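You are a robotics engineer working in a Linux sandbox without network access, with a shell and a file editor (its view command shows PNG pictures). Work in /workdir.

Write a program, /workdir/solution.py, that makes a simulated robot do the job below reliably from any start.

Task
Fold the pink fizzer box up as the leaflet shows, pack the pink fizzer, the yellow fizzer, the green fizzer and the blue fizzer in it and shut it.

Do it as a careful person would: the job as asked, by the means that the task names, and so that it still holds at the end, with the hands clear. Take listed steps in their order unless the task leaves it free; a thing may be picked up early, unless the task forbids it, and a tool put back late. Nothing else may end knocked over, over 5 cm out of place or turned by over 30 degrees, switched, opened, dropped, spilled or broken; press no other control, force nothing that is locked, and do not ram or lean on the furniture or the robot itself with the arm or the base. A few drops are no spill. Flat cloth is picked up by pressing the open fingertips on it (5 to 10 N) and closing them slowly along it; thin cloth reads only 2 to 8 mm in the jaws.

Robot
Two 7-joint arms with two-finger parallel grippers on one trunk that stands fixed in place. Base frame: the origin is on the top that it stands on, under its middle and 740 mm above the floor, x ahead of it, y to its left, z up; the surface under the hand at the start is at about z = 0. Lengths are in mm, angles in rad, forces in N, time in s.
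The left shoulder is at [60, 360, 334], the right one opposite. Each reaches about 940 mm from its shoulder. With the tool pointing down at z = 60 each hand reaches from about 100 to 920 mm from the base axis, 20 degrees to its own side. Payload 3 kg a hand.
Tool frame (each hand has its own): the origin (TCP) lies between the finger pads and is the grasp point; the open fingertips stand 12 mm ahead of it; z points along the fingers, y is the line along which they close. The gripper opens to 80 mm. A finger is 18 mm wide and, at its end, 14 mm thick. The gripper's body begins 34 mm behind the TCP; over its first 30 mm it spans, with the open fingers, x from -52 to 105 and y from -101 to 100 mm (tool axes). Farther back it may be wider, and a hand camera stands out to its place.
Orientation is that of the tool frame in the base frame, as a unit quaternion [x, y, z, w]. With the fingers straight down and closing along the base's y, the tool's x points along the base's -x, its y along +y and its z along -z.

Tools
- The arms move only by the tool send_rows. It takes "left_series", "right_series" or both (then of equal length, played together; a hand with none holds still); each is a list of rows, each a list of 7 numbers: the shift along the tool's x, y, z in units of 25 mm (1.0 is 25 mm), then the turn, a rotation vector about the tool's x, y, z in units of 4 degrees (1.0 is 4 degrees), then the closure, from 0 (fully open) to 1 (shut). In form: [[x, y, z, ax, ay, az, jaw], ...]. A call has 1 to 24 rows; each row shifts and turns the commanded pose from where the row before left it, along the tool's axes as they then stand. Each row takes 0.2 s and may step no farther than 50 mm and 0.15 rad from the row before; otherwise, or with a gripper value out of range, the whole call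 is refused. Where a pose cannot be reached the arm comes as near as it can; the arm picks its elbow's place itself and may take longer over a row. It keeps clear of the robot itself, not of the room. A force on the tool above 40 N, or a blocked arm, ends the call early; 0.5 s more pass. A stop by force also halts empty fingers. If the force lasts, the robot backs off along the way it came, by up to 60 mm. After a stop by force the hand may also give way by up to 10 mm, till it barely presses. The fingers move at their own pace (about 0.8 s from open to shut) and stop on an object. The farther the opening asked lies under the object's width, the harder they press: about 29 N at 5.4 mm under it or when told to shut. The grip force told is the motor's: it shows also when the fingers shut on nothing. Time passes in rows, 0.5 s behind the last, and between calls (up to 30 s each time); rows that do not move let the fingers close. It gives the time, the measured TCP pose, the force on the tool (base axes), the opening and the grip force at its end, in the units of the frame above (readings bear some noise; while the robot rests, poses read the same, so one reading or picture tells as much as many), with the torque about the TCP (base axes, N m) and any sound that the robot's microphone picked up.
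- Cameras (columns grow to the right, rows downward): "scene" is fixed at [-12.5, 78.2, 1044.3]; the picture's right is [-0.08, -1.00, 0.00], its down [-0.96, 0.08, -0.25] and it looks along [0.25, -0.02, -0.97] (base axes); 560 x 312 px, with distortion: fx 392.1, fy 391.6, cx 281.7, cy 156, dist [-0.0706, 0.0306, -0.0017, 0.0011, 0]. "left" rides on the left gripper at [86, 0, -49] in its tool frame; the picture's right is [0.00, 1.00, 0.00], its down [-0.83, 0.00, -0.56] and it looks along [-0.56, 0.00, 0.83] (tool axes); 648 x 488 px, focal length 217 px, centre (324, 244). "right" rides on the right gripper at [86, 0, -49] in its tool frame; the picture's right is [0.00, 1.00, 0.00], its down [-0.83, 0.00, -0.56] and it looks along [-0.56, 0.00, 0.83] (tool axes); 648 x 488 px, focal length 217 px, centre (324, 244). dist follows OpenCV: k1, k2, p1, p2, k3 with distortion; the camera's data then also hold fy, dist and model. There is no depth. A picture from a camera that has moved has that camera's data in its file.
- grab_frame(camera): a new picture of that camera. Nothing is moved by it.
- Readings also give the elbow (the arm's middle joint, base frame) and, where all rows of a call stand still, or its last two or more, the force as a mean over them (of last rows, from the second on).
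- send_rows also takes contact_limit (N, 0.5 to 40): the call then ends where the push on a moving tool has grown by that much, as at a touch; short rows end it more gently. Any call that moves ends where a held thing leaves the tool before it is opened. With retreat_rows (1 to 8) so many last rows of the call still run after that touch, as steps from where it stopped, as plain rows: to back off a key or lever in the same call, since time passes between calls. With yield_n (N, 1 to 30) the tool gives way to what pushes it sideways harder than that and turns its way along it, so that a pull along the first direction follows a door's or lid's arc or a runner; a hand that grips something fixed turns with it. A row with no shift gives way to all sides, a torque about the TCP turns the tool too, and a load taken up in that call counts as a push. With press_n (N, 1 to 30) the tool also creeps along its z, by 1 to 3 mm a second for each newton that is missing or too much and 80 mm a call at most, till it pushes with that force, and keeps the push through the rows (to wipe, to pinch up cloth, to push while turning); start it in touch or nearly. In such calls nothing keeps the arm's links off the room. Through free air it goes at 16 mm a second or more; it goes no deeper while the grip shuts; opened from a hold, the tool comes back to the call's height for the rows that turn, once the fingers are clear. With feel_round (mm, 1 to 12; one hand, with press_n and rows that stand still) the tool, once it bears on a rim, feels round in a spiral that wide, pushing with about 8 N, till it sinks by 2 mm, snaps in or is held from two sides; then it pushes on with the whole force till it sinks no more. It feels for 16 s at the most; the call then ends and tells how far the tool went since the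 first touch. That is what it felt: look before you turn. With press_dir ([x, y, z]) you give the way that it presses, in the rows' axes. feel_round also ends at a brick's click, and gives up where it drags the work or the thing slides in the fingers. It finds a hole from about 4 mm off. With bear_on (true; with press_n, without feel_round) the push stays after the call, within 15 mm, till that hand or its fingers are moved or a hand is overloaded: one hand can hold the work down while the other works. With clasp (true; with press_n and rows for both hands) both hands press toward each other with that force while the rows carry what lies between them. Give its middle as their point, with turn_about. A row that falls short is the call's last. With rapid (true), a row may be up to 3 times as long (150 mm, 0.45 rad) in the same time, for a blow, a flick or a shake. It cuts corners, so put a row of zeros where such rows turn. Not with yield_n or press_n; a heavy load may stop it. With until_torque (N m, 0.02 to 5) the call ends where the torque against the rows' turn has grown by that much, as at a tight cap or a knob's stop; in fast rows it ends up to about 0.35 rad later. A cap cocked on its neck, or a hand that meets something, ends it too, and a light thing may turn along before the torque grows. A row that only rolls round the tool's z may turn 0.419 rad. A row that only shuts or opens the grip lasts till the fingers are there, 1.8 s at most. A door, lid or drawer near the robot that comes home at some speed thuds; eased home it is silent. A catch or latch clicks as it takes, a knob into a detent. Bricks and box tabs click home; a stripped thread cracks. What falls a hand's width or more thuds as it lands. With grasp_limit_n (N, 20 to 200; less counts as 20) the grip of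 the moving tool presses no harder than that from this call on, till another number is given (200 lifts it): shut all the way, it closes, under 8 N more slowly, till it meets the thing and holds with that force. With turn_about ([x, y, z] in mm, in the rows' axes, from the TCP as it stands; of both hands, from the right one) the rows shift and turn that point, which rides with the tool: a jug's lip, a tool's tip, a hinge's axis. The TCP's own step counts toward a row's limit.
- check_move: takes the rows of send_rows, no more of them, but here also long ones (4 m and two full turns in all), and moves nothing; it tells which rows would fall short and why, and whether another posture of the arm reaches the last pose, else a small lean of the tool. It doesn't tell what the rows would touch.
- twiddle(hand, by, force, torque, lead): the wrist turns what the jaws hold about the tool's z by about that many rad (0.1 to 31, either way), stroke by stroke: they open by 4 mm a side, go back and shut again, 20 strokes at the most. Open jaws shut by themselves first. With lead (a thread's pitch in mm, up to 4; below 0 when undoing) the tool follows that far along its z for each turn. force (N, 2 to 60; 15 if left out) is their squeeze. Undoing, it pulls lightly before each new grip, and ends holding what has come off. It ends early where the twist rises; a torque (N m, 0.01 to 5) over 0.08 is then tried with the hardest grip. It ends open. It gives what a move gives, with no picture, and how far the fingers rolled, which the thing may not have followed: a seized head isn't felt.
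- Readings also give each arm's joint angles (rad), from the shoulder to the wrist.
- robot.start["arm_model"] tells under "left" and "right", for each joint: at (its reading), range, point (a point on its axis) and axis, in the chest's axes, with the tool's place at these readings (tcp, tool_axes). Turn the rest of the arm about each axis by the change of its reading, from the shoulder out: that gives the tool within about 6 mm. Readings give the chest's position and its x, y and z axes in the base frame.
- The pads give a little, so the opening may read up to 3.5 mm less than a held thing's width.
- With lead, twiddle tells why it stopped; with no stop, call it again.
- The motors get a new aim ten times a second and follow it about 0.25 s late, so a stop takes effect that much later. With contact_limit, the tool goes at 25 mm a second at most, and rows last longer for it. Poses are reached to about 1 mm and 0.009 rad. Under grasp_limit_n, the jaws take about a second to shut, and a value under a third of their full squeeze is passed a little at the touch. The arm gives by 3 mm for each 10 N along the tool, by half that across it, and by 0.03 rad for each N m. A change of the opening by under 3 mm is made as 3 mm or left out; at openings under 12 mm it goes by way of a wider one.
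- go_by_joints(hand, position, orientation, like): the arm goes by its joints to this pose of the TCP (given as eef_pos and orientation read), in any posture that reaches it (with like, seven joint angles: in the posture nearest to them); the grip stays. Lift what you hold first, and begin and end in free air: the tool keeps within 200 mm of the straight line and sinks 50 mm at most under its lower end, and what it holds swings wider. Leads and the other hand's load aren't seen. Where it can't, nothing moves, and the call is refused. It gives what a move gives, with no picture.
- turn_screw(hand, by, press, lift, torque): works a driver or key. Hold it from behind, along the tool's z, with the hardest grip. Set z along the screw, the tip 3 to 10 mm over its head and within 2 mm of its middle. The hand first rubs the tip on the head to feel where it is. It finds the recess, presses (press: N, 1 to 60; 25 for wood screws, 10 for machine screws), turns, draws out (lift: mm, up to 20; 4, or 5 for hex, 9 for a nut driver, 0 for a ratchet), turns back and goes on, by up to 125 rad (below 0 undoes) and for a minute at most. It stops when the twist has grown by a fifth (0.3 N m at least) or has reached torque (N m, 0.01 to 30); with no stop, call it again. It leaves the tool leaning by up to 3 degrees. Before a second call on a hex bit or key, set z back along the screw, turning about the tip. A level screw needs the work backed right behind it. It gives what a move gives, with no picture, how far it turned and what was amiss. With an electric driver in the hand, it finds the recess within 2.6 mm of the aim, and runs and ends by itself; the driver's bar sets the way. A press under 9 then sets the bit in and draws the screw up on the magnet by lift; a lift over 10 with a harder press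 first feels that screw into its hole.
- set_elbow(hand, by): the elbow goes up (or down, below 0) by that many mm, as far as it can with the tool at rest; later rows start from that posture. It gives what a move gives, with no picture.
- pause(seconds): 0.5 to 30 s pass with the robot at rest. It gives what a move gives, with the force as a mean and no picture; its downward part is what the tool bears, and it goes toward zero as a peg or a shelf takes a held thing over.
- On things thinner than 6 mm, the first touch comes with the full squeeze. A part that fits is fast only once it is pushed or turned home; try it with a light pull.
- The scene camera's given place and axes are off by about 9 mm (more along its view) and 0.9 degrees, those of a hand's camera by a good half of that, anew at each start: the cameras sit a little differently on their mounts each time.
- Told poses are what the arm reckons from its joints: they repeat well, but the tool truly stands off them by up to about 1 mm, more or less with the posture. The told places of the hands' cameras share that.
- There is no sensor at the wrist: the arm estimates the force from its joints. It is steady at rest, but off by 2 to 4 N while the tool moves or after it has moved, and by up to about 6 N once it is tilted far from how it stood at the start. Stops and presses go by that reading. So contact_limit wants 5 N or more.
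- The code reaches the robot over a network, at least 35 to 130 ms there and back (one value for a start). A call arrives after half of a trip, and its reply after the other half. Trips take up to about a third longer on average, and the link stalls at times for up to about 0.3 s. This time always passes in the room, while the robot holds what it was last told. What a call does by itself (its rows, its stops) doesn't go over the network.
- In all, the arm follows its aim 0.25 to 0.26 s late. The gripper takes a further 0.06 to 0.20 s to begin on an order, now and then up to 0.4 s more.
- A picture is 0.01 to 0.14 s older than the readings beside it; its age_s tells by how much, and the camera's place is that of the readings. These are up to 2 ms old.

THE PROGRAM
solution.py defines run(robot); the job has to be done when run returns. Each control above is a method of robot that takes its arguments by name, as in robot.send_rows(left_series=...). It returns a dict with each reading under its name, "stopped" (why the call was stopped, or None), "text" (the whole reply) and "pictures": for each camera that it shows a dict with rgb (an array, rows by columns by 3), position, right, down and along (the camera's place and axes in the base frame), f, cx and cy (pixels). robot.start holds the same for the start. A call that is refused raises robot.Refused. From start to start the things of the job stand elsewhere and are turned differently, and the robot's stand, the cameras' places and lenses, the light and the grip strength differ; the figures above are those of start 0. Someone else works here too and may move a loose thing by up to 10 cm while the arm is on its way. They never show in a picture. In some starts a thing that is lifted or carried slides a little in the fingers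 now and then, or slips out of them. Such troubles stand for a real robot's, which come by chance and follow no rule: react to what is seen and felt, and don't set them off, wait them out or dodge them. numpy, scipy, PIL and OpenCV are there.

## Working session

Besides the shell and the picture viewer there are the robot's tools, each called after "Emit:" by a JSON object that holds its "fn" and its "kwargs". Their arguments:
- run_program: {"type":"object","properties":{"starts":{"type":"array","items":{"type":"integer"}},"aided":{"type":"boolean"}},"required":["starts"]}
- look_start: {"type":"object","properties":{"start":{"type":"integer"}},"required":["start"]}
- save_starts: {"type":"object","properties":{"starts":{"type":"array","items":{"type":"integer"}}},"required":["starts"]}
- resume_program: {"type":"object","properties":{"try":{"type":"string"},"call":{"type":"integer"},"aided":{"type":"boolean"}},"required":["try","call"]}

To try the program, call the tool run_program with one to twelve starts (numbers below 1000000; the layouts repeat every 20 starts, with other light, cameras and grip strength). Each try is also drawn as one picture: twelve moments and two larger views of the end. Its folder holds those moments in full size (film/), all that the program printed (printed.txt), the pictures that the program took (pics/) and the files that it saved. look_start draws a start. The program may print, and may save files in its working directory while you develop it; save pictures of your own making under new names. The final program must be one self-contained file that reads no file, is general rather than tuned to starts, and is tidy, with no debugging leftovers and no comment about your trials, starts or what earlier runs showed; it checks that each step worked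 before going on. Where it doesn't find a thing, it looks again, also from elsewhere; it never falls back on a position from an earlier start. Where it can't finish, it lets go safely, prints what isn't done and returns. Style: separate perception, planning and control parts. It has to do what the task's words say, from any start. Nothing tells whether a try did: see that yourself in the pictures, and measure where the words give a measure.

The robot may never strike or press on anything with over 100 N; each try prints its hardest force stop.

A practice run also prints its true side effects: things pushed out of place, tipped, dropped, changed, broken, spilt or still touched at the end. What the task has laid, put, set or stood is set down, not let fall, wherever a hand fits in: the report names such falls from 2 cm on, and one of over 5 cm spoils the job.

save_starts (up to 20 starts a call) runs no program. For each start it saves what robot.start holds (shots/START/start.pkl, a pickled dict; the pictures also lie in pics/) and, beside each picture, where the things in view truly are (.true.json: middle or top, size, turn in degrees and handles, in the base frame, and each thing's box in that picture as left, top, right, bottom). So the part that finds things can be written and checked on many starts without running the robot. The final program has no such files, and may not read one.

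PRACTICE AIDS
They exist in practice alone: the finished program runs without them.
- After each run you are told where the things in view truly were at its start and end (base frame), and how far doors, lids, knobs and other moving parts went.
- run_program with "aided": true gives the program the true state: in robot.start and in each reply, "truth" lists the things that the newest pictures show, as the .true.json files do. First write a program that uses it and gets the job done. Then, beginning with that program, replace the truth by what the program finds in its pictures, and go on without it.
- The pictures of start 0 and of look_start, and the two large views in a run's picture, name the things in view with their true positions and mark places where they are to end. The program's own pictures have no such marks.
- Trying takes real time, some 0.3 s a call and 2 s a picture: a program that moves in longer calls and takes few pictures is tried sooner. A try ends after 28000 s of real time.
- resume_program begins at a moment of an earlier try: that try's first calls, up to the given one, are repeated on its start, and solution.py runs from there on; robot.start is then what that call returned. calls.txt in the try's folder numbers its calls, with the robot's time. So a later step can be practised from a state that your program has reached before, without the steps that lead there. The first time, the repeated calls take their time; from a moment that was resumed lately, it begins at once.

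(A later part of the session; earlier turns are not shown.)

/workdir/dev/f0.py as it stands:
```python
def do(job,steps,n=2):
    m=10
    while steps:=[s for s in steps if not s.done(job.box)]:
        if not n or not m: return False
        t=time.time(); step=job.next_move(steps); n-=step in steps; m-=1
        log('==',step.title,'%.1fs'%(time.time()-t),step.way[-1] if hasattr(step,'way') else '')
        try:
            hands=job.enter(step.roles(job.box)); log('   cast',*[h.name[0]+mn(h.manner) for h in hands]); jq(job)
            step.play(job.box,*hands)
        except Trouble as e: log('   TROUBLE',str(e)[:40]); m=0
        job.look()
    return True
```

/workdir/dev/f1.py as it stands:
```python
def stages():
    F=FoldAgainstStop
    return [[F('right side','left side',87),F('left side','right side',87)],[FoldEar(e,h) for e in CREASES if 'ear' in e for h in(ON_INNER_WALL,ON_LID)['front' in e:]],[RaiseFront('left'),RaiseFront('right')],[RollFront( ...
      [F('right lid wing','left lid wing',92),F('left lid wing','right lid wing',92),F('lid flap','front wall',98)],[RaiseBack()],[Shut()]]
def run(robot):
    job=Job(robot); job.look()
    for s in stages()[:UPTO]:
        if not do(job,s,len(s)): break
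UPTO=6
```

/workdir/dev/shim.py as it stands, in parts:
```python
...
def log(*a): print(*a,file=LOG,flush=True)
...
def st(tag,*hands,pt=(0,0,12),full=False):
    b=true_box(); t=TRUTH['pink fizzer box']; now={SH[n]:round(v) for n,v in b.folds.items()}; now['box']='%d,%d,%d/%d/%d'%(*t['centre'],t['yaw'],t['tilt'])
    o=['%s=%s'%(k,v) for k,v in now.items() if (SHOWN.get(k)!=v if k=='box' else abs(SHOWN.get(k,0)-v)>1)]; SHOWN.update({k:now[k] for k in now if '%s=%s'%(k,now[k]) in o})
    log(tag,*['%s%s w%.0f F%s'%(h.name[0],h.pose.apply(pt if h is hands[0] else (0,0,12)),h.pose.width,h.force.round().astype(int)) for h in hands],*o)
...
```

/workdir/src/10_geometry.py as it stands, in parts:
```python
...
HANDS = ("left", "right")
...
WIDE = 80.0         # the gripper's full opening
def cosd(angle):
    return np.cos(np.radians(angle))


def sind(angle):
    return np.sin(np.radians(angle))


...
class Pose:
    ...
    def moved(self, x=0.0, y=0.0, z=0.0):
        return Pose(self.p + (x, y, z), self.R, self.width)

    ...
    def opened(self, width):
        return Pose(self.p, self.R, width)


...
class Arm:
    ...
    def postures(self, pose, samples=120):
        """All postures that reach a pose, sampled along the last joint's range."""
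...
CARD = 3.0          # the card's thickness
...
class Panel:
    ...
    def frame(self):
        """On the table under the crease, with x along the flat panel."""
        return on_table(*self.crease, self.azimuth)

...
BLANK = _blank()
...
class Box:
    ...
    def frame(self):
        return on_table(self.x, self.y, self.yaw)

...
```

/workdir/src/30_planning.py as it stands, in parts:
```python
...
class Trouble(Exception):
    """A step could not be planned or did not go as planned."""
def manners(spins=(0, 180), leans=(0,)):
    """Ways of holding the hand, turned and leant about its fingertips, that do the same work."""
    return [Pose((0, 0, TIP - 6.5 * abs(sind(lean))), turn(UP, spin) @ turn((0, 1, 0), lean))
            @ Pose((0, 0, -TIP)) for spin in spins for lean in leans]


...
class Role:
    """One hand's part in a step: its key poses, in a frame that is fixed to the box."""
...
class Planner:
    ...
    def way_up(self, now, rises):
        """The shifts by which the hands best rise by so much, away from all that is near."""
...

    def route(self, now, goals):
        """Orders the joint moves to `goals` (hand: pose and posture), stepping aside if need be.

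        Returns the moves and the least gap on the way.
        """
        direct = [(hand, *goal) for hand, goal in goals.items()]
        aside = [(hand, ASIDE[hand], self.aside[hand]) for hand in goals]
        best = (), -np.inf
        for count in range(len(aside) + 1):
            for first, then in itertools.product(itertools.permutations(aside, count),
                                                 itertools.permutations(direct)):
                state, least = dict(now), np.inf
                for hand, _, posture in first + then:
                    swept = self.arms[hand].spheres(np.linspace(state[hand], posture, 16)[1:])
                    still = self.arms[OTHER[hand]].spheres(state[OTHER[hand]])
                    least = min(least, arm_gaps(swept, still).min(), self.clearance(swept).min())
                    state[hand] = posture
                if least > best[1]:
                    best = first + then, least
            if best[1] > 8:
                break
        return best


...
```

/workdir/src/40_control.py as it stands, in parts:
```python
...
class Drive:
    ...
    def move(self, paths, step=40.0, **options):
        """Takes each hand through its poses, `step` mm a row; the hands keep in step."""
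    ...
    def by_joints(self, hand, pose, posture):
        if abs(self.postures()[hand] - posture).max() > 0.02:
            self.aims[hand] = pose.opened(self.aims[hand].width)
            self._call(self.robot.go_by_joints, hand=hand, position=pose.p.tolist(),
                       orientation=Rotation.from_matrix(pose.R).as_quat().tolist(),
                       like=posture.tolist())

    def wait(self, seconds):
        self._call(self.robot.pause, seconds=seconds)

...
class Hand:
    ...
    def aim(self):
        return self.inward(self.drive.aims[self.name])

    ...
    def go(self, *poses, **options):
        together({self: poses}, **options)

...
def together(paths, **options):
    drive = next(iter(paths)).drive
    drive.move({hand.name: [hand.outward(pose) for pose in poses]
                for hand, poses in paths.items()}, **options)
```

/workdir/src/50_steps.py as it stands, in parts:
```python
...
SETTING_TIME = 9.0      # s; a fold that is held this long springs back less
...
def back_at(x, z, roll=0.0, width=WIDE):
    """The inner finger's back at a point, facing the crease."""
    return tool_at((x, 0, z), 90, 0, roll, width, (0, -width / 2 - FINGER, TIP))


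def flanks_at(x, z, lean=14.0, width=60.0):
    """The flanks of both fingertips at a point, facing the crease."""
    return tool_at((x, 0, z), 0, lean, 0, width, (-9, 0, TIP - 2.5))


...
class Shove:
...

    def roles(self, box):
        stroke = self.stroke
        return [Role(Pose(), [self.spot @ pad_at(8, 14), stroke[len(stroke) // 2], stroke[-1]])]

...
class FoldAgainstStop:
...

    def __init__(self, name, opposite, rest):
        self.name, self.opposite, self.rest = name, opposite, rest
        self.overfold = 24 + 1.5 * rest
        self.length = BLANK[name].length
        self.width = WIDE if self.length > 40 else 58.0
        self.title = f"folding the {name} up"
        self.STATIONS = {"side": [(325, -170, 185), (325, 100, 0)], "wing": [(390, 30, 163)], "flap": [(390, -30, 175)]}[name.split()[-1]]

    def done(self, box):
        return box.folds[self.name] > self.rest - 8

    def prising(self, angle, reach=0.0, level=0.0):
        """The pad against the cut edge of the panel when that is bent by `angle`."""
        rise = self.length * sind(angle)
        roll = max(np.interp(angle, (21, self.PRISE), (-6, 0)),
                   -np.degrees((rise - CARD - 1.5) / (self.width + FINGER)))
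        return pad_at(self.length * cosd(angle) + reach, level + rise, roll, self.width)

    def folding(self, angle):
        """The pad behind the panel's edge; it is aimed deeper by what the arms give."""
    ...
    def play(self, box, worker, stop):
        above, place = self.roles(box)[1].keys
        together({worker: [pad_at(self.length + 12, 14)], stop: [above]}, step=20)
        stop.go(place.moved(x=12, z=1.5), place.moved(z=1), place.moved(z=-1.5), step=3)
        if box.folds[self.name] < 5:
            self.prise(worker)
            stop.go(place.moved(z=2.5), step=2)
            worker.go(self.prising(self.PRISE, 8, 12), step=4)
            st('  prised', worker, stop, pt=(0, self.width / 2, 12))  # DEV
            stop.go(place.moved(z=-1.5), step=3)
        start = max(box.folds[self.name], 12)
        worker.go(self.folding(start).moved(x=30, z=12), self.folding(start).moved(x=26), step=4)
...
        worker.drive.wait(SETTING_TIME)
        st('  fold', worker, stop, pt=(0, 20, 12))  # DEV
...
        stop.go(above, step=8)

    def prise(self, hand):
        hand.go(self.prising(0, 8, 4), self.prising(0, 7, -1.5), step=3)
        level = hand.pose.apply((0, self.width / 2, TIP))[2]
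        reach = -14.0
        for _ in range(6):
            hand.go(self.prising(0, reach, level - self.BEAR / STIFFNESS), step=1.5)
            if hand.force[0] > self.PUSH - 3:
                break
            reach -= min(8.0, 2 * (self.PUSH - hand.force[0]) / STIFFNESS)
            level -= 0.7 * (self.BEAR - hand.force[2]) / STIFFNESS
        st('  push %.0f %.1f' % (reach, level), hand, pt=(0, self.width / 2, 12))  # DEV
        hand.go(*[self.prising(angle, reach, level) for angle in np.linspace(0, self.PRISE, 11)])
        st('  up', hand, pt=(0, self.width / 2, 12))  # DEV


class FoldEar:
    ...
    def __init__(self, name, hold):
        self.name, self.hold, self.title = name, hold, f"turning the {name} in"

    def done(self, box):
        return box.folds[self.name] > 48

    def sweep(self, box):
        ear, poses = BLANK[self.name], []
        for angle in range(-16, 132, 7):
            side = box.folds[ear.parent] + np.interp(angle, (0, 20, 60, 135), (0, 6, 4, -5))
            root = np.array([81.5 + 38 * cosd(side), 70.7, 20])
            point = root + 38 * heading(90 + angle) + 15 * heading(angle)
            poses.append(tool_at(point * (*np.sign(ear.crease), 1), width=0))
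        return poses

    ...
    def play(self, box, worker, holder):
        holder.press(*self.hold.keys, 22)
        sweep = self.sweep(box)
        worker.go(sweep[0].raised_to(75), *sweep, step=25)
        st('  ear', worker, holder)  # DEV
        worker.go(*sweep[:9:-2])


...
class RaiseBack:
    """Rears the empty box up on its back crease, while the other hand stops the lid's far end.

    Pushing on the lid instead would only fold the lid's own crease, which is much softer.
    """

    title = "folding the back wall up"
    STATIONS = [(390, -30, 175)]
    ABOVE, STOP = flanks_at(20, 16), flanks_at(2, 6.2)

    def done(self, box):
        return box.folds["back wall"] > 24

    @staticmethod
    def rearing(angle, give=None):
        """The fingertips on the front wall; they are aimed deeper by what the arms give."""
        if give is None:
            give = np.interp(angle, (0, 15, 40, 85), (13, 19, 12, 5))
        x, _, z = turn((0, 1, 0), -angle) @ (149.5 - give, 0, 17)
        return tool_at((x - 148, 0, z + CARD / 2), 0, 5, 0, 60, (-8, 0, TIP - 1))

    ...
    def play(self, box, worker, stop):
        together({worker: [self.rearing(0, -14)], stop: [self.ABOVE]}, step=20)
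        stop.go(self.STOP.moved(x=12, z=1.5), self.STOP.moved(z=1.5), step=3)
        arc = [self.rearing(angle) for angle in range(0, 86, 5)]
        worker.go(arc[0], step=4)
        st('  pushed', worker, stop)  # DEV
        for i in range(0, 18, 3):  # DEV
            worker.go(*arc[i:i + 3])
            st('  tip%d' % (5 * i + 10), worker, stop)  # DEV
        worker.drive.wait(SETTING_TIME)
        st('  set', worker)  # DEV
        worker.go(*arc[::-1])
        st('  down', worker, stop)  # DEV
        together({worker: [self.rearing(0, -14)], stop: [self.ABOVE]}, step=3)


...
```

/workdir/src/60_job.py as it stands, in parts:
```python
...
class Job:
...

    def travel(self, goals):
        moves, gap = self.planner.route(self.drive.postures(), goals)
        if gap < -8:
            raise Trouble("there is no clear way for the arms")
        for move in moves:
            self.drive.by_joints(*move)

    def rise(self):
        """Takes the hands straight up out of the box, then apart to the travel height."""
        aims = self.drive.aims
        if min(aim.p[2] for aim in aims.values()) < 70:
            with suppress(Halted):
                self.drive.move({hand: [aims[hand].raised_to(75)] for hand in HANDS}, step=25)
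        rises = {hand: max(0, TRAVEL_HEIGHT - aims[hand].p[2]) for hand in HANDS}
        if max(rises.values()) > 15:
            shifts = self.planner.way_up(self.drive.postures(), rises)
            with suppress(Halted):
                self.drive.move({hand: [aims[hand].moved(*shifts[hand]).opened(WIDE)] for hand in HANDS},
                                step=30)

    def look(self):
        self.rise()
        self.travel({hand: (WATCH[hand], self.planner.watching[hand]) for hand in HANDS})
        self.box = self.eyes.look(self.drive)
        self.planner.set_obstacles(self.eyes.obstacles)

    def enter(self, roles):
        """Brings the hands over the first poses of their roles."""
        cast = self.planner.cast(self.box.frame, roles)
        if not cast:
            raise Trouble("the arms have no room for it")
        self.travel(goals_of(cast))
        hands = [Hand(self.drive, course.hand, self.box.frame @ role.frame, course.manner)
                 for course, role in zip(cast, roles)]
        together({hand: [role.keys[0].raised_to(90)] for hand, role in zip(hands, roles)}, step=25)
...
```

Emit:
{"fn": "resume_program", "kwargs": {"try": "076_start13", "call": 364, "aided": true}}

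```text
start 13: the program ran to its end; ended at 944 s after 115 calls; force stops 1, the hardest at 48 N; side effects: none; picture: runs/081_start13/film.png
truly, at the start (base frame, mm): pink fizzer box middle [327.0, -59.0, 2.0], turned 171.0 degrees; pink fizzer middle [332.0, 333.0, 13.0], turned 94.0 degrees; pink fizzer box inside top [327.0, -61.0, 3.0], turned 171.0 degrees; yellow fizzer middle [327.0, 409.0, 13.0], turned 94.0 degrees; green fizzer middle [256.0, 328.0, 13.0], turned 94.0 degrees; blue fizzer middle [251.0, 404.0, 13.0], turned 94.0 degrees; fizzer box leaflet middle [599.0, 249.0, 133.0], turned -88.0 degrees; pink fizzer box left front ear middle [443.0, 22.0, 2.0], turned to -0.0 degrees (shut 90.0, open 0.0); pink fizzer box left side middle [429.0, -75.0, 2.0], turned to 0.0 degrees (shut 90.0, open 0.0); pink fizzer box inner wall middle [349.0, 84.0, 2.0], turned to 0.0 degrees (shut 90.0, open 0.0); pink fizzer box wall top middle [345.0, 60.0, 2.0], turned to -0.0 degrees (shut 90.0, open 0.0); pink fizzer box front wall middle [341.0, 35.0, 2.0], turned to -0.0 degrees (shut 90.0, open 0.0); fizzer tray middle [292.0, 368.0, 6.0], turned 94.0 degrees; pink fizzer box left back ear middle [414.0, -169.0, 2.0], turned to 0.0 degrees (shut 90.0, open 0.0); pink fizzer box right front ear middle [240.0, 53.0, 2.0], turned to -0.0 degrees (shut 90.0, open 0.0); pink fizzer box back wall middle [312.0, -154.0, 2.0], turned to -0.0 degrees (shut 90.0, open 0.0)
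truly, at the end (base frame, mm): pink fizzer box middle [400.0, -120.0, 2.0], turned -178.0 degrees; pink fizzer middle [332.0, 333.0, 13.0], turned 94.0 degrees; pink fizzer box inside top [400.0, -121.0, 3.0], turned -178.0 degrees; green fizzer middle [256.0, 328.0, 13.0], turned 94.0 degrees; pink fizzer box right back ear middle [344.0, -200.0, 23.0], turned to 72.2 degrees (shut 90.0, open 0.0); pink fizzer box left back ear middle [461.0, -196.0, 23.0], turned to 73.6 degrees (shut 90.0, open 0.0); pink fizzer box right lid wing middle [329.0, -306.0, 33.0], turned to 92.5 degrees (shut 90.0, open 0.0); pink fizzer box left lid wing middle [482.0, -302.0, 33.0], turned to 92.7 degrees (shut 90.0, open 0.0); pink fizzer box back wall middle [403.0, -215.0, 2.0], turned to 0.7 degrees (shut 90.0, open 0.0); pink fizzer box lid middle [405.0, -304.0, 16.0], turned to 11.1 degrees (shut 90.0, open 0.0); pink fizzer box lid flap middle [407.0, -364.0, 46.0], turned to 103.5 degrees (shut 90.0, open 0.0); pink fizzer box right side middle [318.0, -122.0, 23.0], turned to 88.6 degrees (shut 90.0, open 0.0); pink fizzer box left side middle [482.0, -117.0, 23.0], turned to 88.8 degrees (shut 90.0, open 0.0); pink fizzer box wall top middle [398.0, -49.0, 45.0], turned to 83.0 degrees (shut 90.0, open 0.0); pink fizzer box inner wall middle [398.0, -53.0, 24.0], turned to 96.0 degrees (shut 90.0, open 0.0); pink fizzer box front wall middle [398.0, -45.0, 23.0], turned to 89.4 degrees (shut 90.0, open 0.0)
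truly, parts that move: pink fizzer box left front ear turns from 90 (shut) to 0 (open) degrees: -0 at the start, -0 to -0 on the way, -0 at the end; pink fizzer box left side turns from 90 (shut) to 0 (open) degrees: 0 at the start, 0 to 90 on the way, 88.8 at the end; pink fizzer box inner wall turns from 90 (shut) to 0 (open) degrees: 0 at the start, 0 to 96 on the way, 96 at the end; pink fizzer box wall top turns from 90 (shut) to 0 (open) degrees: -0 at the start, -0 to 85.5 on the way, 83 at the end; pink fizzer box front wall turns from 90 (shut) to 0 (open) degrees: -0 at the start, -0 to 90.6 on the way, 89.4 at the end; pink fizzer box left back ear turns from 90 (shut) to 0 (open) degrees: 0 at the start, 0 to 75.1 on the way, 73.6 at the end; pink fizzer box right front ear turns from 90 (shut) to 0 (open) degrees: -0 at the start, -0 to -0 on the way, -0 at the end; pink fizzer box back wall turns from 90 (shut) to 0 (open) degrees: -0 at the start, -0 to 16.4 on the way, 0.7 at the end
```

```bash
cd /workdir && sh dev/lg
```

```text
look t=706 n=3 fw=89 wt=86 iw=94 fl=85 Rs=89 RFe=90 RBe=72 Rw=78 Ls=90 LFe=90 LBe=74 Lw=80 box=369,-21,2/-177/0
== folding the left lid wing up 0.1s 
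   cast rc la
   gap 53 l m0.67 room 71 r m0.47 room 103
  fold r[-23.9   0.6  12.5] w39 F[-1  2  3] l[12.9  0.9  2.1] w60 F[3 1 1] Lw=155 box=367,-22,2/-177/0
look t=751 n=20 Lw=93 box=368,-22,2/-177/0
== folding the lid flap up 0.1s 
   cast rc lc
   gap 179 l m0.28 room inf r m0.23 room inf
  fold r[-25.5  -0.    9.6] w39 F[0 0 8] l[12.1 -0.3  2.2] w60 F[ 1 -2  4] fl=172 box=367,-20,2/-177/0
look t=797 n=36 fl=103 box=367,-21,2/-177/0
   slide 44 3 to [ 364.3   29.8 -194. ] in 1 tested 2 True
== dragging the box to where the arms have room 6.5s [  0.  -50.9 -17. ]
   cast la
   gap 232 l m0.86 room 55 r m0.40 room inf
  dragged l[-11.    3.8  16.1] w3 F[-1  0 -1] box=364,30,2/166/0
look t=824 n=51 box=365,30,2/166/0
   slide 2 0 to [378.1  32.9 162. ] in 1 tested 1 True
== dragging the box to where the arms have room 6.2s [-12.  -6.  -4.]
   cast rc
   gap 279 l m0.40 room inf r m0.68 room 57
  dragged r[  9.5 -24.5  15.5] w3 F[-1  0 -1] box=378,33,2/162/0
look t=851 n=66
== folding the right lid wing up 0.0s 
   cast lc ra
   gap 53 l m0.69 room inf r m0.53 room inf
  fold l[-24.6  -0.1  12.5] w39 F[1 0 2] r[13.2 -0.   2.8] w60 F[1 0 7] Rw=155 box=383,32,2/162/0
look t=892 n=82 Rw=92 box=383,33,2/162/0
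   slide 40 4 to [393.  -33.3 182. ] in 1 tested 3 True
== dragging the box to where the arms have room 6.0s [-30.  60.  20.]
   cast la
   gap 260 l m0.80 room 56 r m0.40 room inf
  dragged l[ 33.5 -56.1  15.7] w3 F[-1  1 -2] box=393,-35,2/-178/0
look t=918 n=97
== folding the back wall up 0.0s 
   cast la ra
   gap 234 l m0.42 room 66 r m0.19 room 91
  pushed l[-1.1 -0.  16.5] w60 F[ 8  0 -1] r[12.4 -0.2  5. ] w60 F[ 5 -2  3] fl=154 box=394,-46,2/-178/0
  tip10 l[-10.7  -0.2  38.7] w60 F[7 1 0] r[11.5 -0.1  4.9] w60 F[ 3 -2  3] bw=6 lid=2 fl=166 box=395,-53,14/-178/8
  tip25 l[-24.1   0.2  71.4] w60 F[ 8 -1  0] r[11.9 -0.   5.3] w60 F[ 5 -1  4] fw=91 bw=12 lid=8 box=395,-60,33/-178/20
  tip40 l[-42.6  -0.6 102.2] w60 F[14  0  5] r[12.8 -0.   5.6] w60 F[ 7 -1  6] bw=14 lid=17 box=396,-69,52/-178/31
  tip55 l[-70.3  -1.6 128.4] w60 F[15 -1  9] r[13.1  0.4  6.3] w60 F[ 7 -3  8] lid=26 fl=172 box=397,-87,69/-178/41
  tip70 l[-103.4   -2.4  151.4] w60 F[24  3 29] r[13.7  0.8  7.1] w60 F[ 8 -1 10] wt=84 bw=16 lid=35 RBe=74 box=399,-108,84/-178/52
   HALT n=109 stopped in row 2 (left hand): the force on the tool passed its limit at 48 N (the readings
   TROUBLE stopped in row 2 (left hand): the force 
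look t=944 n=115 fw=89 iw=96 bw=1 lid=11 fl=104 RBe=72 box=400,-120,2/-178/0
```

```bash
cd /workdir && python3 - <<'E'
p='src/50_steps.py'; s=open(p).read()
s=s.replace("""    def __init__(self, name, opposite, rest):
        self.name, self.opposite, self.rest = name, opposite, rest
        self.overfold = 24 + 1.5 * rest
""","""    def __init__(self, name, opposite, overfold, enough):
        self.name, self.opposite, self.overfold, self.enough = name, opposite, overfold, enough
""")
s=s.replace("return box.folds[self.name] > self.rest - 8","return box.folds[self.name] > self.enough")
s=s.replace("""f"turning the {name} in"

    def done(self, box):
        return box.folds[self.name] > 48
""","""f"turning the {name} in"
        self.overfold, self.enough = (137, 70) if "front" in name else (145, 84)

    def done(self, box):
        return box.folds[self.name] > self.enough
""")
s=s.replace("for angle in range(-16, 132, 7):","for angle in np.linspace(-16, self.overfold, 22):")
s=s.replace("""        st('  ear', worker, holder)  # DEV
        worker.go(*sweep[:9:-2])""","""        worker.drive.wait(SETTING_TIME)
        st('  ear', worker, holder)  # DEV
        worker.go(*sweep[:10:-2])""")
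s=s.replace("ABOVE, STOP = flanks_at(20, 16), flanks_at(2, 6.2)","ABOVE, STOP = back_at(20, 14, -1), back_at(2, 0, -1)")
s=s.replace("stop.go(self.STOP.moved(x=12, z=1.5), self.STOP.moved(z=1.5), step=3)","stop.go(self.STOP.moved(x=12, z=1.5), self.STOP.moved(z=1), self.STOP.moved(z=-1), step=3)")
s=s.replace("""        together({worker: [self.rearing(0, -14)], stop: [self.ABOVE]}, step=3)
""","""        stop.go(self.STOP.moved(z=2), step=2)
        together({worker: [self.rearing(0, -14)], stop: [self.ABOVE.moved(x=30)]}, step=4)
""")
open(p,'w').write(s)
p='dev/f1.py'; s=open(p).read()
s=s.replace(",87)",",152,78)").replace(",92)",",161,87)").replace(",98)",",164,93)")
open(p,'w').write(s)
E
sh dev/mk f1
```

```text
(no output)
```

Emit:
{"fn": "run_program", "kwargs": {"starts": [13,7], "aided": true}}

```text
start 13: the program ran to its end; ended at 93 s after 42 calls; force stops 1, the hardest at 40 N; side effects: none; picture: runs/082_start13/film.png
truly, at the start (base frame, mm): pink fizzer box middle [327.0, -59.0, 2.0], turned 171.0 degrees; pink fizzer middle [332.0, 333.0, 13.0], turned 94.0 degrees; pink fizzer box inside top [327.0, -61.0, 3.0], turned 171.0 degrees; yellow fizzer middle [327.0, 409.0, 13.0], turned 94.0 degrees; green fizzer middle [256.0, 328.0, 13.0], turned 94.0 degrees; blue fizzer middle [251.0, 404.0, 13.0], turned 94.0 degrees; fizzer box leaflet middle [599.0, 249.0, 133.0], turned -88.0 degrees; pink fizzer box left front ear middle [443.0, 22.0, 2.0], turned to -0.0 degrees (shut 90.0, open 0.0); pink fizzer box left side middle [429.0, -75.0, 2.0], turned to 0.0 degrees (shut 90.0, open 0.0); pink fizzer box inner wall middle [349.0, 84.0, 2.0], turned to 0.0 degrees (shut 90.0, open 0.0); pink fizzer box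 wall top middle [345.0, 60.0, 2.0], turned to -0.0 degrees (shut 90.0, open 0.0); pink fizzer box front wall middle [341.0, 35.0, 2.0], turned to -0.0 degrees (shut 90.0, open 0.0); fizzer tray middle [292.0, 368.0, 6.0], turned 94.0 degrees; pink fizzer box left back ear middle [414.0, -169.0, 2.0], turned to 0.0 degrees (shut 90.0, open 0.0); pink fizzer box right front ear middle [240.0, 53.0, 2.0], turned to -0.0 degrees (shut 90.0, open 0.0); pink fizzer box back wall middle [312.0, -154.0, 2.0], turned to -0.0 degrees (shut 90.0, open 0.0)
truly, at the end (base frame, mm): pink fizzer box middle [332.0, -64.0, 2.0], turned 171.0 degrees; pink fizzer middle [332.0, 333.0, 13.0], turned 94.0 degrees; pink fizzer box inside top [332.0, -66.0, 3.0], turned 171.0 degrees; green fizzer middle [256.0, 328.0, 13.0], turned 94.0 degrees; pink fizzer box left back ear middle [419.0, -173.0, 6.0], turned to 0.0 degrees (shut 90.0, open 0.0); pink fizzer box inner wall middle [354.0, 80.0, 2.0], turned to -0.0 degrees (shut 90.0, open 0.0); pink fizzer box left lid wing middle [396.0, -265.0, 2.0], turned to 0.1 degrees (shut 90.0, open 0.0); pink fizzer box right front ear middle [264.0, 45.0, 23.0], turned to -1.2 degrees (shut 90.0, open 0.0); pink fizzer box wall top middle [350.0, 55.0, 2.0], turned to -0.0 degrees (shut 90.0, open 0.0); pink fizzer box front wall middle [347.0, 31.0, 2.0], turned to 0.1 degrees (shut 90.0, open 0.0); pink fizzer box back wall middle [318.0, -159.0, 2.0], turned to -0.0 degrees (shut 90.0, open 0.0); pink fizzer box lid middle [305.0, -248.0, 2.0], turned to 0.0 degrees (shut 90.0, open 0.0); pink fizzer box left side middle [434.0, -79.0, 6.0], turned to 13.1 degrees (shut 90.0, open 0.0); pink fizzer box left front ear middle [448.0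, 18.0, 6.0], turned to 0.0 degrees (shut 90.0, open 0.0); pink fizzer box right back ear middle [235.0, -145.0, 23.0], turned to -1.2 degrees (shut 90.0, open 0.0); pink fizzer box lid flap middle [292.0, -333.0, 2.0], turned to -0.0 degrees (shut 90.0, open 0.0)
truly, parts that move: pink fizzer box left front ear turns from 90 (shut) to 0 (open) degrees: -0 at the start, -0 to -0 on the way, 0 at the end; pink fizzer box left side turns from 90 (shut) to 0 (open) degrees: 0 at the start, -0.1 to 13.1 on the way, 13.1 at the end; pink fizzer box inner wall turns from 90 (shut) to 0 (open) degrees: 0 at the start, 0 to 0 on the way, -0 at the end; pink fizzer box wall top turns from 90 (shut) to 0 (open) degrees: -0 at the start, -0 to -0 on the way, -0 at the end; pink fizzer box front wall turns from 90 (shut) to 0 (open) degrees: -0 at the start, -0 to 0.1 on the way, 0.1 at the end; pink fizzer box left back ear turns from 90 (shut) to 0 (open) degrees: 0 at the start, 0 to 0 on the way, 0 at the end; pink fizzer box right front ear turns from 90 (shut) to 0 (open) degrees: -0 at the start, -14.4 to -0 on the way, -1.2 at the end; pink fizzer box back wall turns from 90 (shut) to 0 (open) degrees: -0 at the start, -0 to 0.3 on the way, -0 at the end

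start 7: the program ran to its end; ended at 124 s after 63 calls; force stops 1, the hardest at 40 N; side effects: none; picture: runs/082_start7/film.png
truly, at the start (base frame, mm): pink fizzer box middle [337.0, -164.0, 2.0], turned 172.0 degrees; pink fizzer middle [327.0, 349.0, 13.0], turned -83.0 degrees; pink fizzer box inside top [336.0, -165.0, 3.0], turned 172.0 degrees; yellow fizzer middle [336.0, 273.0, 13.0], turned -83.0 degrees; green fizzer middle [402.0, 358.0, 13.0], turned -83.0 degrees; blue fizzer middle [411.0, 282.0, 13.0], turned -83.0 degrees; fizzer box leaflet middle [572.0, 154.0, 133.0], turned -90.0 degrees; pink fizzer box left front ear middle [452.0, -81.0, 2.0], turned to -0.0 degrees (shut 90.0, open 0.0); fizzer tray middle [369.0, 315.0, 6.0], turned -83.0 degrees; pink fizzer box left side middle [439.0, -178.0, 2.0], turned to 0.0 degrees (shut 90.0, open 0.0); pink fizzer box wall top middle [353.0, -44.0, 2.0], turned to -0.0 degrees (shut 90.0, open 0.0); pink fizzer box inner wall middle [356.0, -20.0, 2.0], turned to 0.0 degrees (shut 90.0, open 0.0); pink fizzer box front wall middle [350.0, -69.0, 2.0], turned to -0.0 degrees (shut 90.0, open 0.0); pink fizzer box left back ear middle [426.0, -272.0, 2.0], turned to 0.0 degrees (shut 90.0, open 0.0); pink fizzer box back wall middle [324.0, -259.0, 2.0], turned to -0.0 degrees (shut 90.0, open 0.0); pink fizzer box right front ear middle [248.0, -53.0, 2.0], turned to -0.0 degrees (shut 90.0, open 0.0)
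truly, at the end (base frame, mm): pink fizzer box middle [329.0, -183.0, 2.0], turned -176.0 degrees; pink fizzer middle [327.0, 349.0, 13.0], turned -83.0 degrees; pink fizzer box inside top [329.0, -184.0, 3.0], turned -176.0 degrees; yellow fizzer middle [336.0, 273.0, 13.0], turned -83.0 degrees; green fizzer middle [402.0, 358.0, 13.0], turned -83.0 degrees; blue fizzer middle [411.0, 282.0, 13.0], turned -83.0 degrees; pink fizzer box left side middle [413.0, -177.0, 23.0], turned to 84.6 degrees (shut 90.0, open 0.0); pink fizzer box left back ear middle [419.0, -272.0, 23.0], turned to -1.3 degrees (shut 90.0, open 0.0); pink fizzer box back wall middle [335.0, -278.0, 2.0], turned to -0.0 degrees (shut 90.0, open 0.0); pink fizzer box left front ear middle [407.0, -80.0, 23.0], turned to -1.1 degrees (shut 90.0, open 0.0); fizzer box leaflet middle [572.0, 154.0, 133.0], turned -90.0 degrees; pink fizzer box front wall middle [323.0, -87.0, 2.0], turned to 0.0 degrees (shut 90.0, open 0.0); pink fizzer box left lid wing middle [434.0, -365.0, 2.0], turned to 0.0 degrees (shut 90.0, open 0.0); pink fizzer box lid middle [341.0, -369.0, 2.0], turned to 0.0 degrees (shut 90.0, open 0.0); pink fizzer box inner wall middle [320.0, -38.0, 2.0], turned to -0.0 degrees (shut 90.0, open 0.0); pink fizzer box right side middle [226.0, -189.0, 5.0], turned to 8.5 degrees (shut 90.0, open 0.0)
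truly, parts that move: pink fizzer box left front ear turns from 90 (shut) to 0 (open) degrees: -0 at the start, -13.7 to -0 on the way, -1.1 at the end; pink fizzer box left side turns from 90 (shut) to 0 (open) degrees: 0 at the start, 0 to 142.7 on the way, 84.6 at the end; pink fizzer box wall top turns from 90 (shut) to 0 (open) degrees: -0 at the start, -0 to -0 on the way, 0 at the end; pink fizzer box inner wall turns from 90 (shut) to 0 (open) degrees: 0 at the start, 0 to 0 on the way, -0 at the end; pink fizzer box front wall turns from 90 (shut) to 0 (open) degrees: -0 at the start, -0 to 0.1 on the way, 0 at the end; pink fizzer box left back ear turns from 90 (shut) to 0 (open) degrees: 0 at the start, -14.1 to 0 on the way, -1.3 at the end; pink fizzer box back wall turns from 90 (shut) to 0 (open) degrees: -0 at the start, -0.2 to 0.1 on the way, -0 at the end; pink fizzer box right front ear turns from 90 (shut) to 0 (open) degrees: -0 at the start, -0 to 0.1 on the way, 0.1 at the end
```

```bash
cd /workdir; for d in $(ls -d runs/* | tail -2); do echo $d; grep -v -E "^   (gap|slide)" $d/log.txt | cut -c1-170; done
```

```text
runs/082_start13
look t=6 n=4 box=327,-59,2/171/0
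== folding the right side up 0.1s 
   cast lc rc
  push -22 0.4 l[30.4 -0.2  0.6] w80 F[25 -2  6] box=339,-62,2/171/0
  up l[21.6 -0.4 24.7] w80 F[18 -1  5] Rs=34 box=341,-62,2/171/0
  prised l[43.9  0.1 35.1] w80 F[ 0  0 -2] r[84.3 -0.1  3.4] w50 F[-1  2  0] Rs=13 box=328,-62,2/172/0
  fold l[-31.1   0.6  22.2] w40 F[ 1 -1 10] r[87.4 -0.3  1.2] w49 F[3 1 3] Rs=143 RFe=-14 RBe=-15 box=333,-63,2/172/0
look t=60 n=27 Rs=85 RFe=-1 RBe=-1 box=332,-62,2/172/0
== folding the left side up 0.0s 
   cast rc la
  push -22 0.6 r[31.8 -1.   1.1] w80 F[25 -1  1] Rs=92 box=322,-62,3/172/1
   HALT n=36 stopped in row 11 (left hand): the force on the tool passed its limit at 40 N (the reading
   TROUBLE stopped in row 11 (left hand): the force
look t=93 n=42 Rs=85 Ls=13 box=332,-64,2/171/0
runs/082_start7
look t=5 n=4 box=337,-164,2/172/0
== folding the left side up 0.1s 
   cast rc lc
  push -22 1.0 r[31.4 -1.6  1.1] w80 F[28  0  2] box=326,-163,2/172/0
  up r[15.2 -0.  24.8] w80 F[ 1  2 -1] Ls=12 box=333,-166,2/172/0
  prised r[44.1 -0.1 34.2] w80 F[-2  1 -2] l[84.6 -0.3  2.9] w50 F[-2  2  0] box=335,-166,2/171/0
  fold r[-29.2   0.5  21.6] w40 F[ 3  0 10] l[87.6  0.4  1.2] w49 F[5 1 4] Ls=143 LFe=-14 LBe=-14 box=331,-166,2/172/0
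look t=60 n=27 Ls=85 LFe=-1 LBe=-1 box=332,-165,2/172/0
== dragging the box to where the arms have room 0.6s [ 0.  16.1 10.7]
   cast la
  dragged l[  2.8 -25.3  15.5] w2 F[1 1 0] Ls=90 box=330,-182,2/-177/0
look t=80 n=42 Ls=85
== folding the right side up 0.0s 
   cast la ra
  push -33 1.3 l[24.   0.7  1.1] w80 F[26 -2  4] Ls=136 box=349,-182,2/-177/0
  up l[ 3.7 -0.4 20. ] w80 F[-3  1 -1] Rs=8 LFe=-6 LBe=-6 box=343,-182,1/-177/0
  prised l[46.6  0.7 29.3] w80 F[-3  1  0] r[14.7  0.7  7.4] w60 F[3 1 6] Ls=126 LFe=-1 LBe=-1 box=340,-182,2/-177/0
   HALT n=56 stopped in row 2 (right hand): the force on the tool passed its limit at 40 N (the reading
   TROUBLE stopped in row 2 (right hand): the force
look t=124 n=63 Ls=85 box=329,-183,2/-176/0
```

```bash
cd /workdir && python3 - <<'E'
p='src/50_steps.py'; s=open(p).read()
s=s.replace("self.width = WIDE if self.length > 40 else 58.0","self.width = self.length + 12")
s=s.replace("(rise - CARD - 1.5) /","(rise - CARD - 1) /")
a=s.index("    def roles(self, box):\n        panel, opposite, fold"); b=s.index("    def prise(self, hand)")
s=s[:a]+'''    def stopping(self, box):
        """The other hand above its place, as a stop while prising, and while folding."""
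        panel, opposite, fold = BLANK[self.name], BLANK[self.opposite], box.folds[self.opposite]
        if fold > 35:
            return [flanks_at(opposite.length * cosd(min(fold, 70)) + 14, 16),
                    flanks_at(4, 3.6, 4), flanks_at(4, 6.2)]
        span = np.linalg.norm(panel.frame.p - opposite.frame.p) + self.length + opposite.length
        edge = opposite.length * (cosd(fold) + 0.38 * sind(fold))
        place = back_at(edge + 2, 0, -1, np.clip(2 * (275 - span), 16, WIDE))
        return [place.moved(x=14, z=14), place, place]

    def roles(self, box):
        return [Role(BLANK[self.name].frame, [self.prising(0, 12, 14), self.prising(self.PRISE),
                                              self.folding(90), self.folding(self.overfold)]),
                Role(BLANK[self.opposite].frame, self.stopping(box),
                     manners([0] if box.folds[self.opposite] > 35 else [0, 180]), hand_gap=-40)]

    def play(self, box, worker, stop):
        above, firm, leaning = self.stopping(box)
        together({worker: [self.prising(0, 12, 14)], stop: [above]}, step=20)
        stop.go(leaning.moved(x=12, z=1.5), step=3)
        if box.folds[self.name] < 5:
            stop.go(firm.moved(z=1), firm.moved(z=-1.5), step=3)
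            self.prise(worker)
            stop.go(firm.moved(z=2), step=2)
            worker.go(self.prising(self.PRISE, 8, 12), step=4)
            st('  prised', worker, stop, pt=(0, self.width / 2, 12))  # DEV
        stop.go(leaning.moved(z=1), leaning.moved(z=-1), step=3)
        start = max(box.folds[self.name], 12)
        worker.go(self.folding(start).moved(x=30, z=12), self.folding(start).moved(x=26), step=4)
        worker.go(*[self.folding(angle) for angle in np.linspace(start, self.overfold, 20)], step=6)
        worker.drive.wait(SETTING_TIME)
        st('  fold', worker, stop, pt=(0, 20, 12))  # DEV
        worker.go(*[self.folding(angle) for angle in np.linspace(self.overfold, 78, 9)])
        stop.go(above, step=8)

'''+s[b:]
open(p,'w').write(s)
p='dev/f1.py'; s=open(p).read()
s=s.replace(",152,78)",",148,78)").replace("do(job,s,len(s))","do(job,s,len(s)+2)")
open(p,'w').write(s)
p='dev/f0.py'; s=open(p).read()
s=s.replace("m=10","m=16").replace("""log('   TROUBLE',str(e)[:40]); m=0""","""log('   TROUBLE',str(e)[:40]); job.let_go()""")
open(p,'w').write(s)

p='src/30_planning.py'; s=open(p).read()
s=s.replace('''    def route(self, now, goals):
        """Orders the joint moves to `goals` (hand: pose and posture), stepping aside if need be.

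        Returns the moves and the least gap on the way.
        """''','''    def route(self, now, goals, barred=()):
        """Orders the joint moves to `goals` (hand: pose and posture), stepping aside if need be.

        The first move is to none of the `barred` poses. Returns the moves and the least gap.
        """''')
s=s.replace('''                state, least = dict(now), np.inf
''','''                state, least = dict(now), -np.inf if (first + then)[0][1] in barred else np.inf
''')
open(p,'w').write(s)

p='src/60_job.py'; s=open(p).read()
a=s.index("    def travel("); b=s.index("    def rise(")
s=s[:a]+'''    def travel(self, goals):
        """Takes the arms through free air to `goals`, by another route where one is refused."""
        barred = []
        for _ in range(8):
            moves, gap = self.planner.route(self.drive.postures(), goals, barred)
            if gap < -8:
                self.climb(dict.fromkeys(HANDS, 30.0))
                barred = []
                continue
            try:
                for hand, pose, posture in moves:
                    self.drive.by_joints(hand, pose, posture)
                return
            except Halted:
                barred.append(pose)
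        raise Trouble("there is no clear way for the arms")

    def climb(self, rises):
        shifts = self.planner.way_up(self.drive.postures(), rises)
        paths = {hand: [self.drive.aims[hand].moved(*shifts[hand])] for hand in HANDS}
        try:
            self.drive.move(paths, step=30)
        except Halted:
            for hand in HANDS:
                with suppress(Halted):
                    self.drive.move({hand: paths[hand]}, step=30)

    def let_go(self):
        """Opens the fingers wherever they may be pinching the card."""
        aims = self.drive.aims
        with suppress(Halted):
            self.drive.move({hand: [aim.opened(max(aim.width, 30))] for hand, aim in aims.items()})

'''+s[b:]
a=s.index("            shifts = self.planner.way_up(self.drive.postures(), rises)\n            with"); b=s.index("    def look(")
s=s[:a]+"            self.climb(rises)\n\n"+s[b:]
s=s.replace("paths = {hand: [self.drive.aims[hand].moved(*shifts[hand])] for","paths = {hand: [self.drive.aims[hand].moved(*shifts[hand]).opened(WIDE)] for")
open(p,'w').write(s)
E
cat > dev/lgs <<'E'
n=$(ls -d runs/* | tail -1 | cut -c6-8); for d in runs/${n}_*; do echo "#### $d"; grep -v -E "^   (gap|slide)|${1:-XXXX}" $d/log.txt | cut -c1-170; done
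E
sh dev/mk f1
```

```text
(no output)
```

Emit:
{"fn": "run_program", "kwargs": {"starts": [13,7], "aided": true}}

```text
start 13: the program ran to its end; ended at 683 s after 328 calls; force stops 1, the hardest at 40 N; side effects: none; picture: runs/083_start13/film.png
truly, at the start (base frame, mm): pink fizzer box middle [327.0, -59.0, 2.0], turned 171.0 degrees; pink fizzer middle [332.0, 333.0, 13.0], turned 94.0 degrees; pink fizzer box inside top [327.0, -61.0, 3.0], turned 171.0 degrees; yellow fizzer middle [327.0, 409.0, 13.0], turned 94.0 degrees; green fizzer middle [256.0, 328.0, 13.0], turned 94.0 degrees; blue fizzer middle [251.0, 404.0, 13.0], turned 94.0 degrees; fizzer box leaflet middle [599.0, 249.0, 133.0], turned -88.0 degrees; pink fizzer box left front ear middle [443.0, 22.0, 2.0], turned to -0.0 degrees (shut 90.0, open 0.0); pink fizzer box left side middle [429.0, -75.0, 2.0], turned to 0.0 degrees (shut 90.0, open 0.0); pink fizzer box inner wall middle [349.0, 84.0, 2.0], turned to 0.0 degrees (shut 90.0, open 0.0); pink fizzer box wall top middle [345.0, 60.0, 2.0], turned to -0.0 degrees (shut 90.0, open 0.0); pink fizzer box front wall middle [341.0, 35.0, 2.0], turned to -0.0 degrees (shut 90.0, open 0.0); fizzer tray middle [292.0, 368.0, 6.0], turned 94.0 degrees; pink fizzer box left back ear middle [414.0, -169.0, 2.0], turned to 0.0 degrees (shut 90.0, open 0.0); pink fizzer box right front ear middle [240.0, 53.0, 2.0], turned to -0.0 degrees (shut 90.0, open 0.0); pink fizzer box back wall middle [312.0, -154.0, 2.0], turned to -0.0 degrees (shut 90.0, open 0.0)
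truly, at the end (base frame, mm): pink fizzer box middle [377.0, -274.0, 2.0], turned -179.0 degrees; pink fizzer middle [332.0, 333.0, 13.0], turned 94.0 degrees; pink fizzer box inside top [377.0, -276.0, 3.0], turned -179.0 degrees; green fizzer middle [256.0, 328.0, 13.0], turned 94.0 degrees; pink fizzer box inner wall middle [376.0, -195.0, 49.0], turned to 58.7 degrees (shut 90.0, open 0.0); pink fizzer box wall top middle [375.0, -174.0, 39.0], turned to 51.4 degrees (shut 90.0, open 0.0); pink fizzer box front wall middle [376.0, -186.0, 19.0], turned to 52.0 degrees (shut 90.0, open 0.0); pink fizzer box right front ear middle [318.0, -202.0, 26.0], turned to 86.0 degrees (shut 90.0, open 0.0); pink fizzer box left side middle [461.0, -272.0, 23.0], turned to 83.6 degrees (shut 90.0, open 0.0); pink fizzer box right side middle [293.0, -275.0, 23.0], turned to 82.7 degrees (shut 90.0, open 0.0); pink fizzer box left back ear middle [438.0, -343.0, 26.0], turned to 91.4 degrees (shut 90.0, open 0.0); pink fizzer box right back ear middle [318.0, -344.0, 26.0], turned to 94.2 degrees (shut 90.0, open 0.0); pink fizzer box back wall middle [379.0, -370.0, 2.0], turned to 0.1 degrees (shut 90.0, open 0.0); fizzer box leaflet middle [599.0, 249.0, 133.0], turned -88.0 degrees; pink fizzer box lid middle [380.0, -460.0, 2.0], turned to -0.1 degrees (shut 90.0, open 0.0); purple t-shirt middle [626.0, -372.0, 31.0], its own corners (two of the hem, then the upper outer ends) [[594.0, -383.0, 9.0], [620.0, -390.0, 1.0], [684.0, -458.0, 1.0], [599.0, -272.0, 2.0]], the middle of its top edge [670.0, -355.0, 2.0], 21% lying open
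truly, parts that move: pink fizzer box left front ear turns from 90 (shut) to 0 (open) degrees: -0 at the start, -9.8 to 148.3 on the way, 85.4 at the end; pink fizzer box left side turns from 90 (shut) to 0 (open) degrees: 0 at the start, -0.1 to 140.9 on the way, 83.6 at the end; pink fizzer box inner wall turns from 90 (shut) to 0 (open) degrees: 0 at the start, 0 to 108.2 on the way, 58.7 at the end; pink fizzer box wall top turns from 90 (shut) to 0 (open) degrees: -0 at the start, -1 to 98.3 on the way, 51.4 at the end; pink fizzer box front wall turns from 90 (shut) to 0 (open) degrees: -0 at the start, -0.1 to 90.7 on the way, 52 at the end; pink fizzer box left back ear turns from 90 (shut) to 0 (open) degrees: 0 at the start, -10.1 to 155 on the way, 91.4 at the end; pink fizzer box right front ear turns from 90 (shut) to 0 (open) degrees: -0 at the start, -6.8 to 146.8 on the way, 86 at the end; pink fizzer box back wall turns from 90 (shut) to 0 (open) degrees: -0 at the start, -0.8 to 0.4 on the way, 0.1 at the end

start 7: the program ran to its end; ended at 233 s after 108 calls; force stops 0; side effects: none; picture: runs/083_start7/film.png
truly, at the start (base frame, mm): pink fizzer box middle [337.0, -164.0, 2.0], turned 172.0 degrees; pink fizzer middle [327.0, 349.0, 13.0], turned -83.0 degrees; pink fizzer box inside top [336.0, -165.0, 3.0], turned 172.0 degrees; yellow fizzer middle [336.0, 273.0, 13.0], turned -83.0 degrees; green fizzer middle [402.0, 358.0, 13.0], turned -83.0 degrees; blue fizzer middle [411.0, 282.0, 13.0], turned -83.0 degrees; fizzer box leaflet middle [572.0, 154.0, 133.0], turned -90.0 degrees; pink fizzer box left front ear middle [452.0, -81.0, 2.0], turned to -0.0 degrees (shut 90.0, open 0.0); fizzer tray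 middle [369.0, 315.0, 6.0], turned -83.0 degrees; pink fizzer box left side middle [439.0, -178.0, 2.0], turned to 0.0 degrees (shut 90.0, open 0.0); pink fizzer box wall top middle [353.0, -44.0, 2.0], turned to -0.0 degrees (shut 90.0, open 0.0); pink fizzer box inner wall middle [356.0, -20.0, 2.0], turned to 0.0 degrees (shut 90.0, open 0.0); pink fizzer box front wall middle [350.0, -69.0, 2.0], turned to -0.0 degrees (shut 90.0, open 0.0); pink fizzer box left back ear middle [426.0, -272.0, 2.0], turned to 0.0 degrees (shut 90.0, open 0.0); pink fizzer box back wall middle [324.0, -259.0, 2.0], turned to -0.0 degrees (shut 90.0, open 0.0); pink fizzer box right front ear middle [248.0, -53.0, 2.0], turned to -0.0 degrees (shut 90.0, open 0.0)
truly, at the end (base frame, mm): pink fizzer box middle [327.0, -170.0, 2.0], turned 170.0 degrees; pink fizzer middle [327.0, 349.0, 13.0], turned -83.0 degrees; pink fizzer box inside top [327.0, -172.0, 3.0], turned 170.0 degrees; yellow fizzer middle [336.0, 273.0, 13.0], turned -83.0 degrees; green fizzer middle [402.0, 358.0, 13.0], turned -83.0 degrees; blue fizzer middle [411.0, 282.0, 13.0], turned -83.0 degrees; pink fizzer box left side middle [428.0, -188.0, 2.0], turned to -0.0 degrees (shut 90.0, open 0.0); pink fizzer box left back ear middle [412.0, -281.0, 2.0], turned to 0.2 degrees (shut 90.0, open 0.0); pink fizzer box back wall middle [310.0, -264.0, 2.0], turned to -0.0 degrees (shut 90.0, open 0.0); fizzer box leaflet middle [572.0, 154.0, 133.0], turned -90.0 degrees; pink fizzer box left front ear middle [445.0, -91.0, 2.0], turned to 0.3 degrees (shut 90.0, open 0.0); pink fizzer box front wall middle [343.0, -76.0, 2.0], turned to 0.0 degrees (shut 90.0, open 0.0); pink fizzer box inner wall middle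 [352.0, -27.0, 2.0], turned to -0.0 degrees (shut 90.0, open 0.0); pink fizzer box left lid wing middle [386.0, -372.0, 2.0], turned to 0.1 degrees (shut 90.0, open 0.0); pink fizzer box lid middle [295.0, -354.0, 2.0], turned to 0.0 degrees (shut 90.0, open 0.0); pink fizzer box wall top middle [348.0, -51.0, 2.0], turned to -0.0 degrees (shut 90.0, open 0.0)
truly, parts that move: pink fizzer box left front ear turns from 90 (shut) to 0 (open) degrees: -0 at the start, -0 to 0.4 on the way, 0.3 at the end; pink fizzer box left side turns from 90 (shut) to 0 (open) degrees: 0 at the start, -0.3 to 0.6 on the way, -0 at the end; pink fizzer box wall top turns from 90 (shut) to 0 (open) degrees: -0 at the start, -0 to -0 on the way, -0 at the end; pink fizzer box inner wall turns from 90 (shut) to 0 (open) degrees: 0 at the start, 0 to 0 on the way, -0 at the end; pink fizzer box front wall turns from 90 (shut) to 0 (open) degrees: -0 at the start, -0 to 0.1 on the way, 0 at the end; pink fizzer box left back ear turns from 90 (shut) to 0 (open) degrees: 0 at the start, 0 to 0.2 on the way, 0.2 at the end; pink fizzer box back wall turns from 90 (shut) to 0 (open) degrees: -0 at the start, -0.1 to -0 on the way, -0 at the end; pink fizzer box right front ear turns from 90 (shut) to 0 (open) degrees: -0 at the start, -0 to 0.1 on the way, 0.1 at the end
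```

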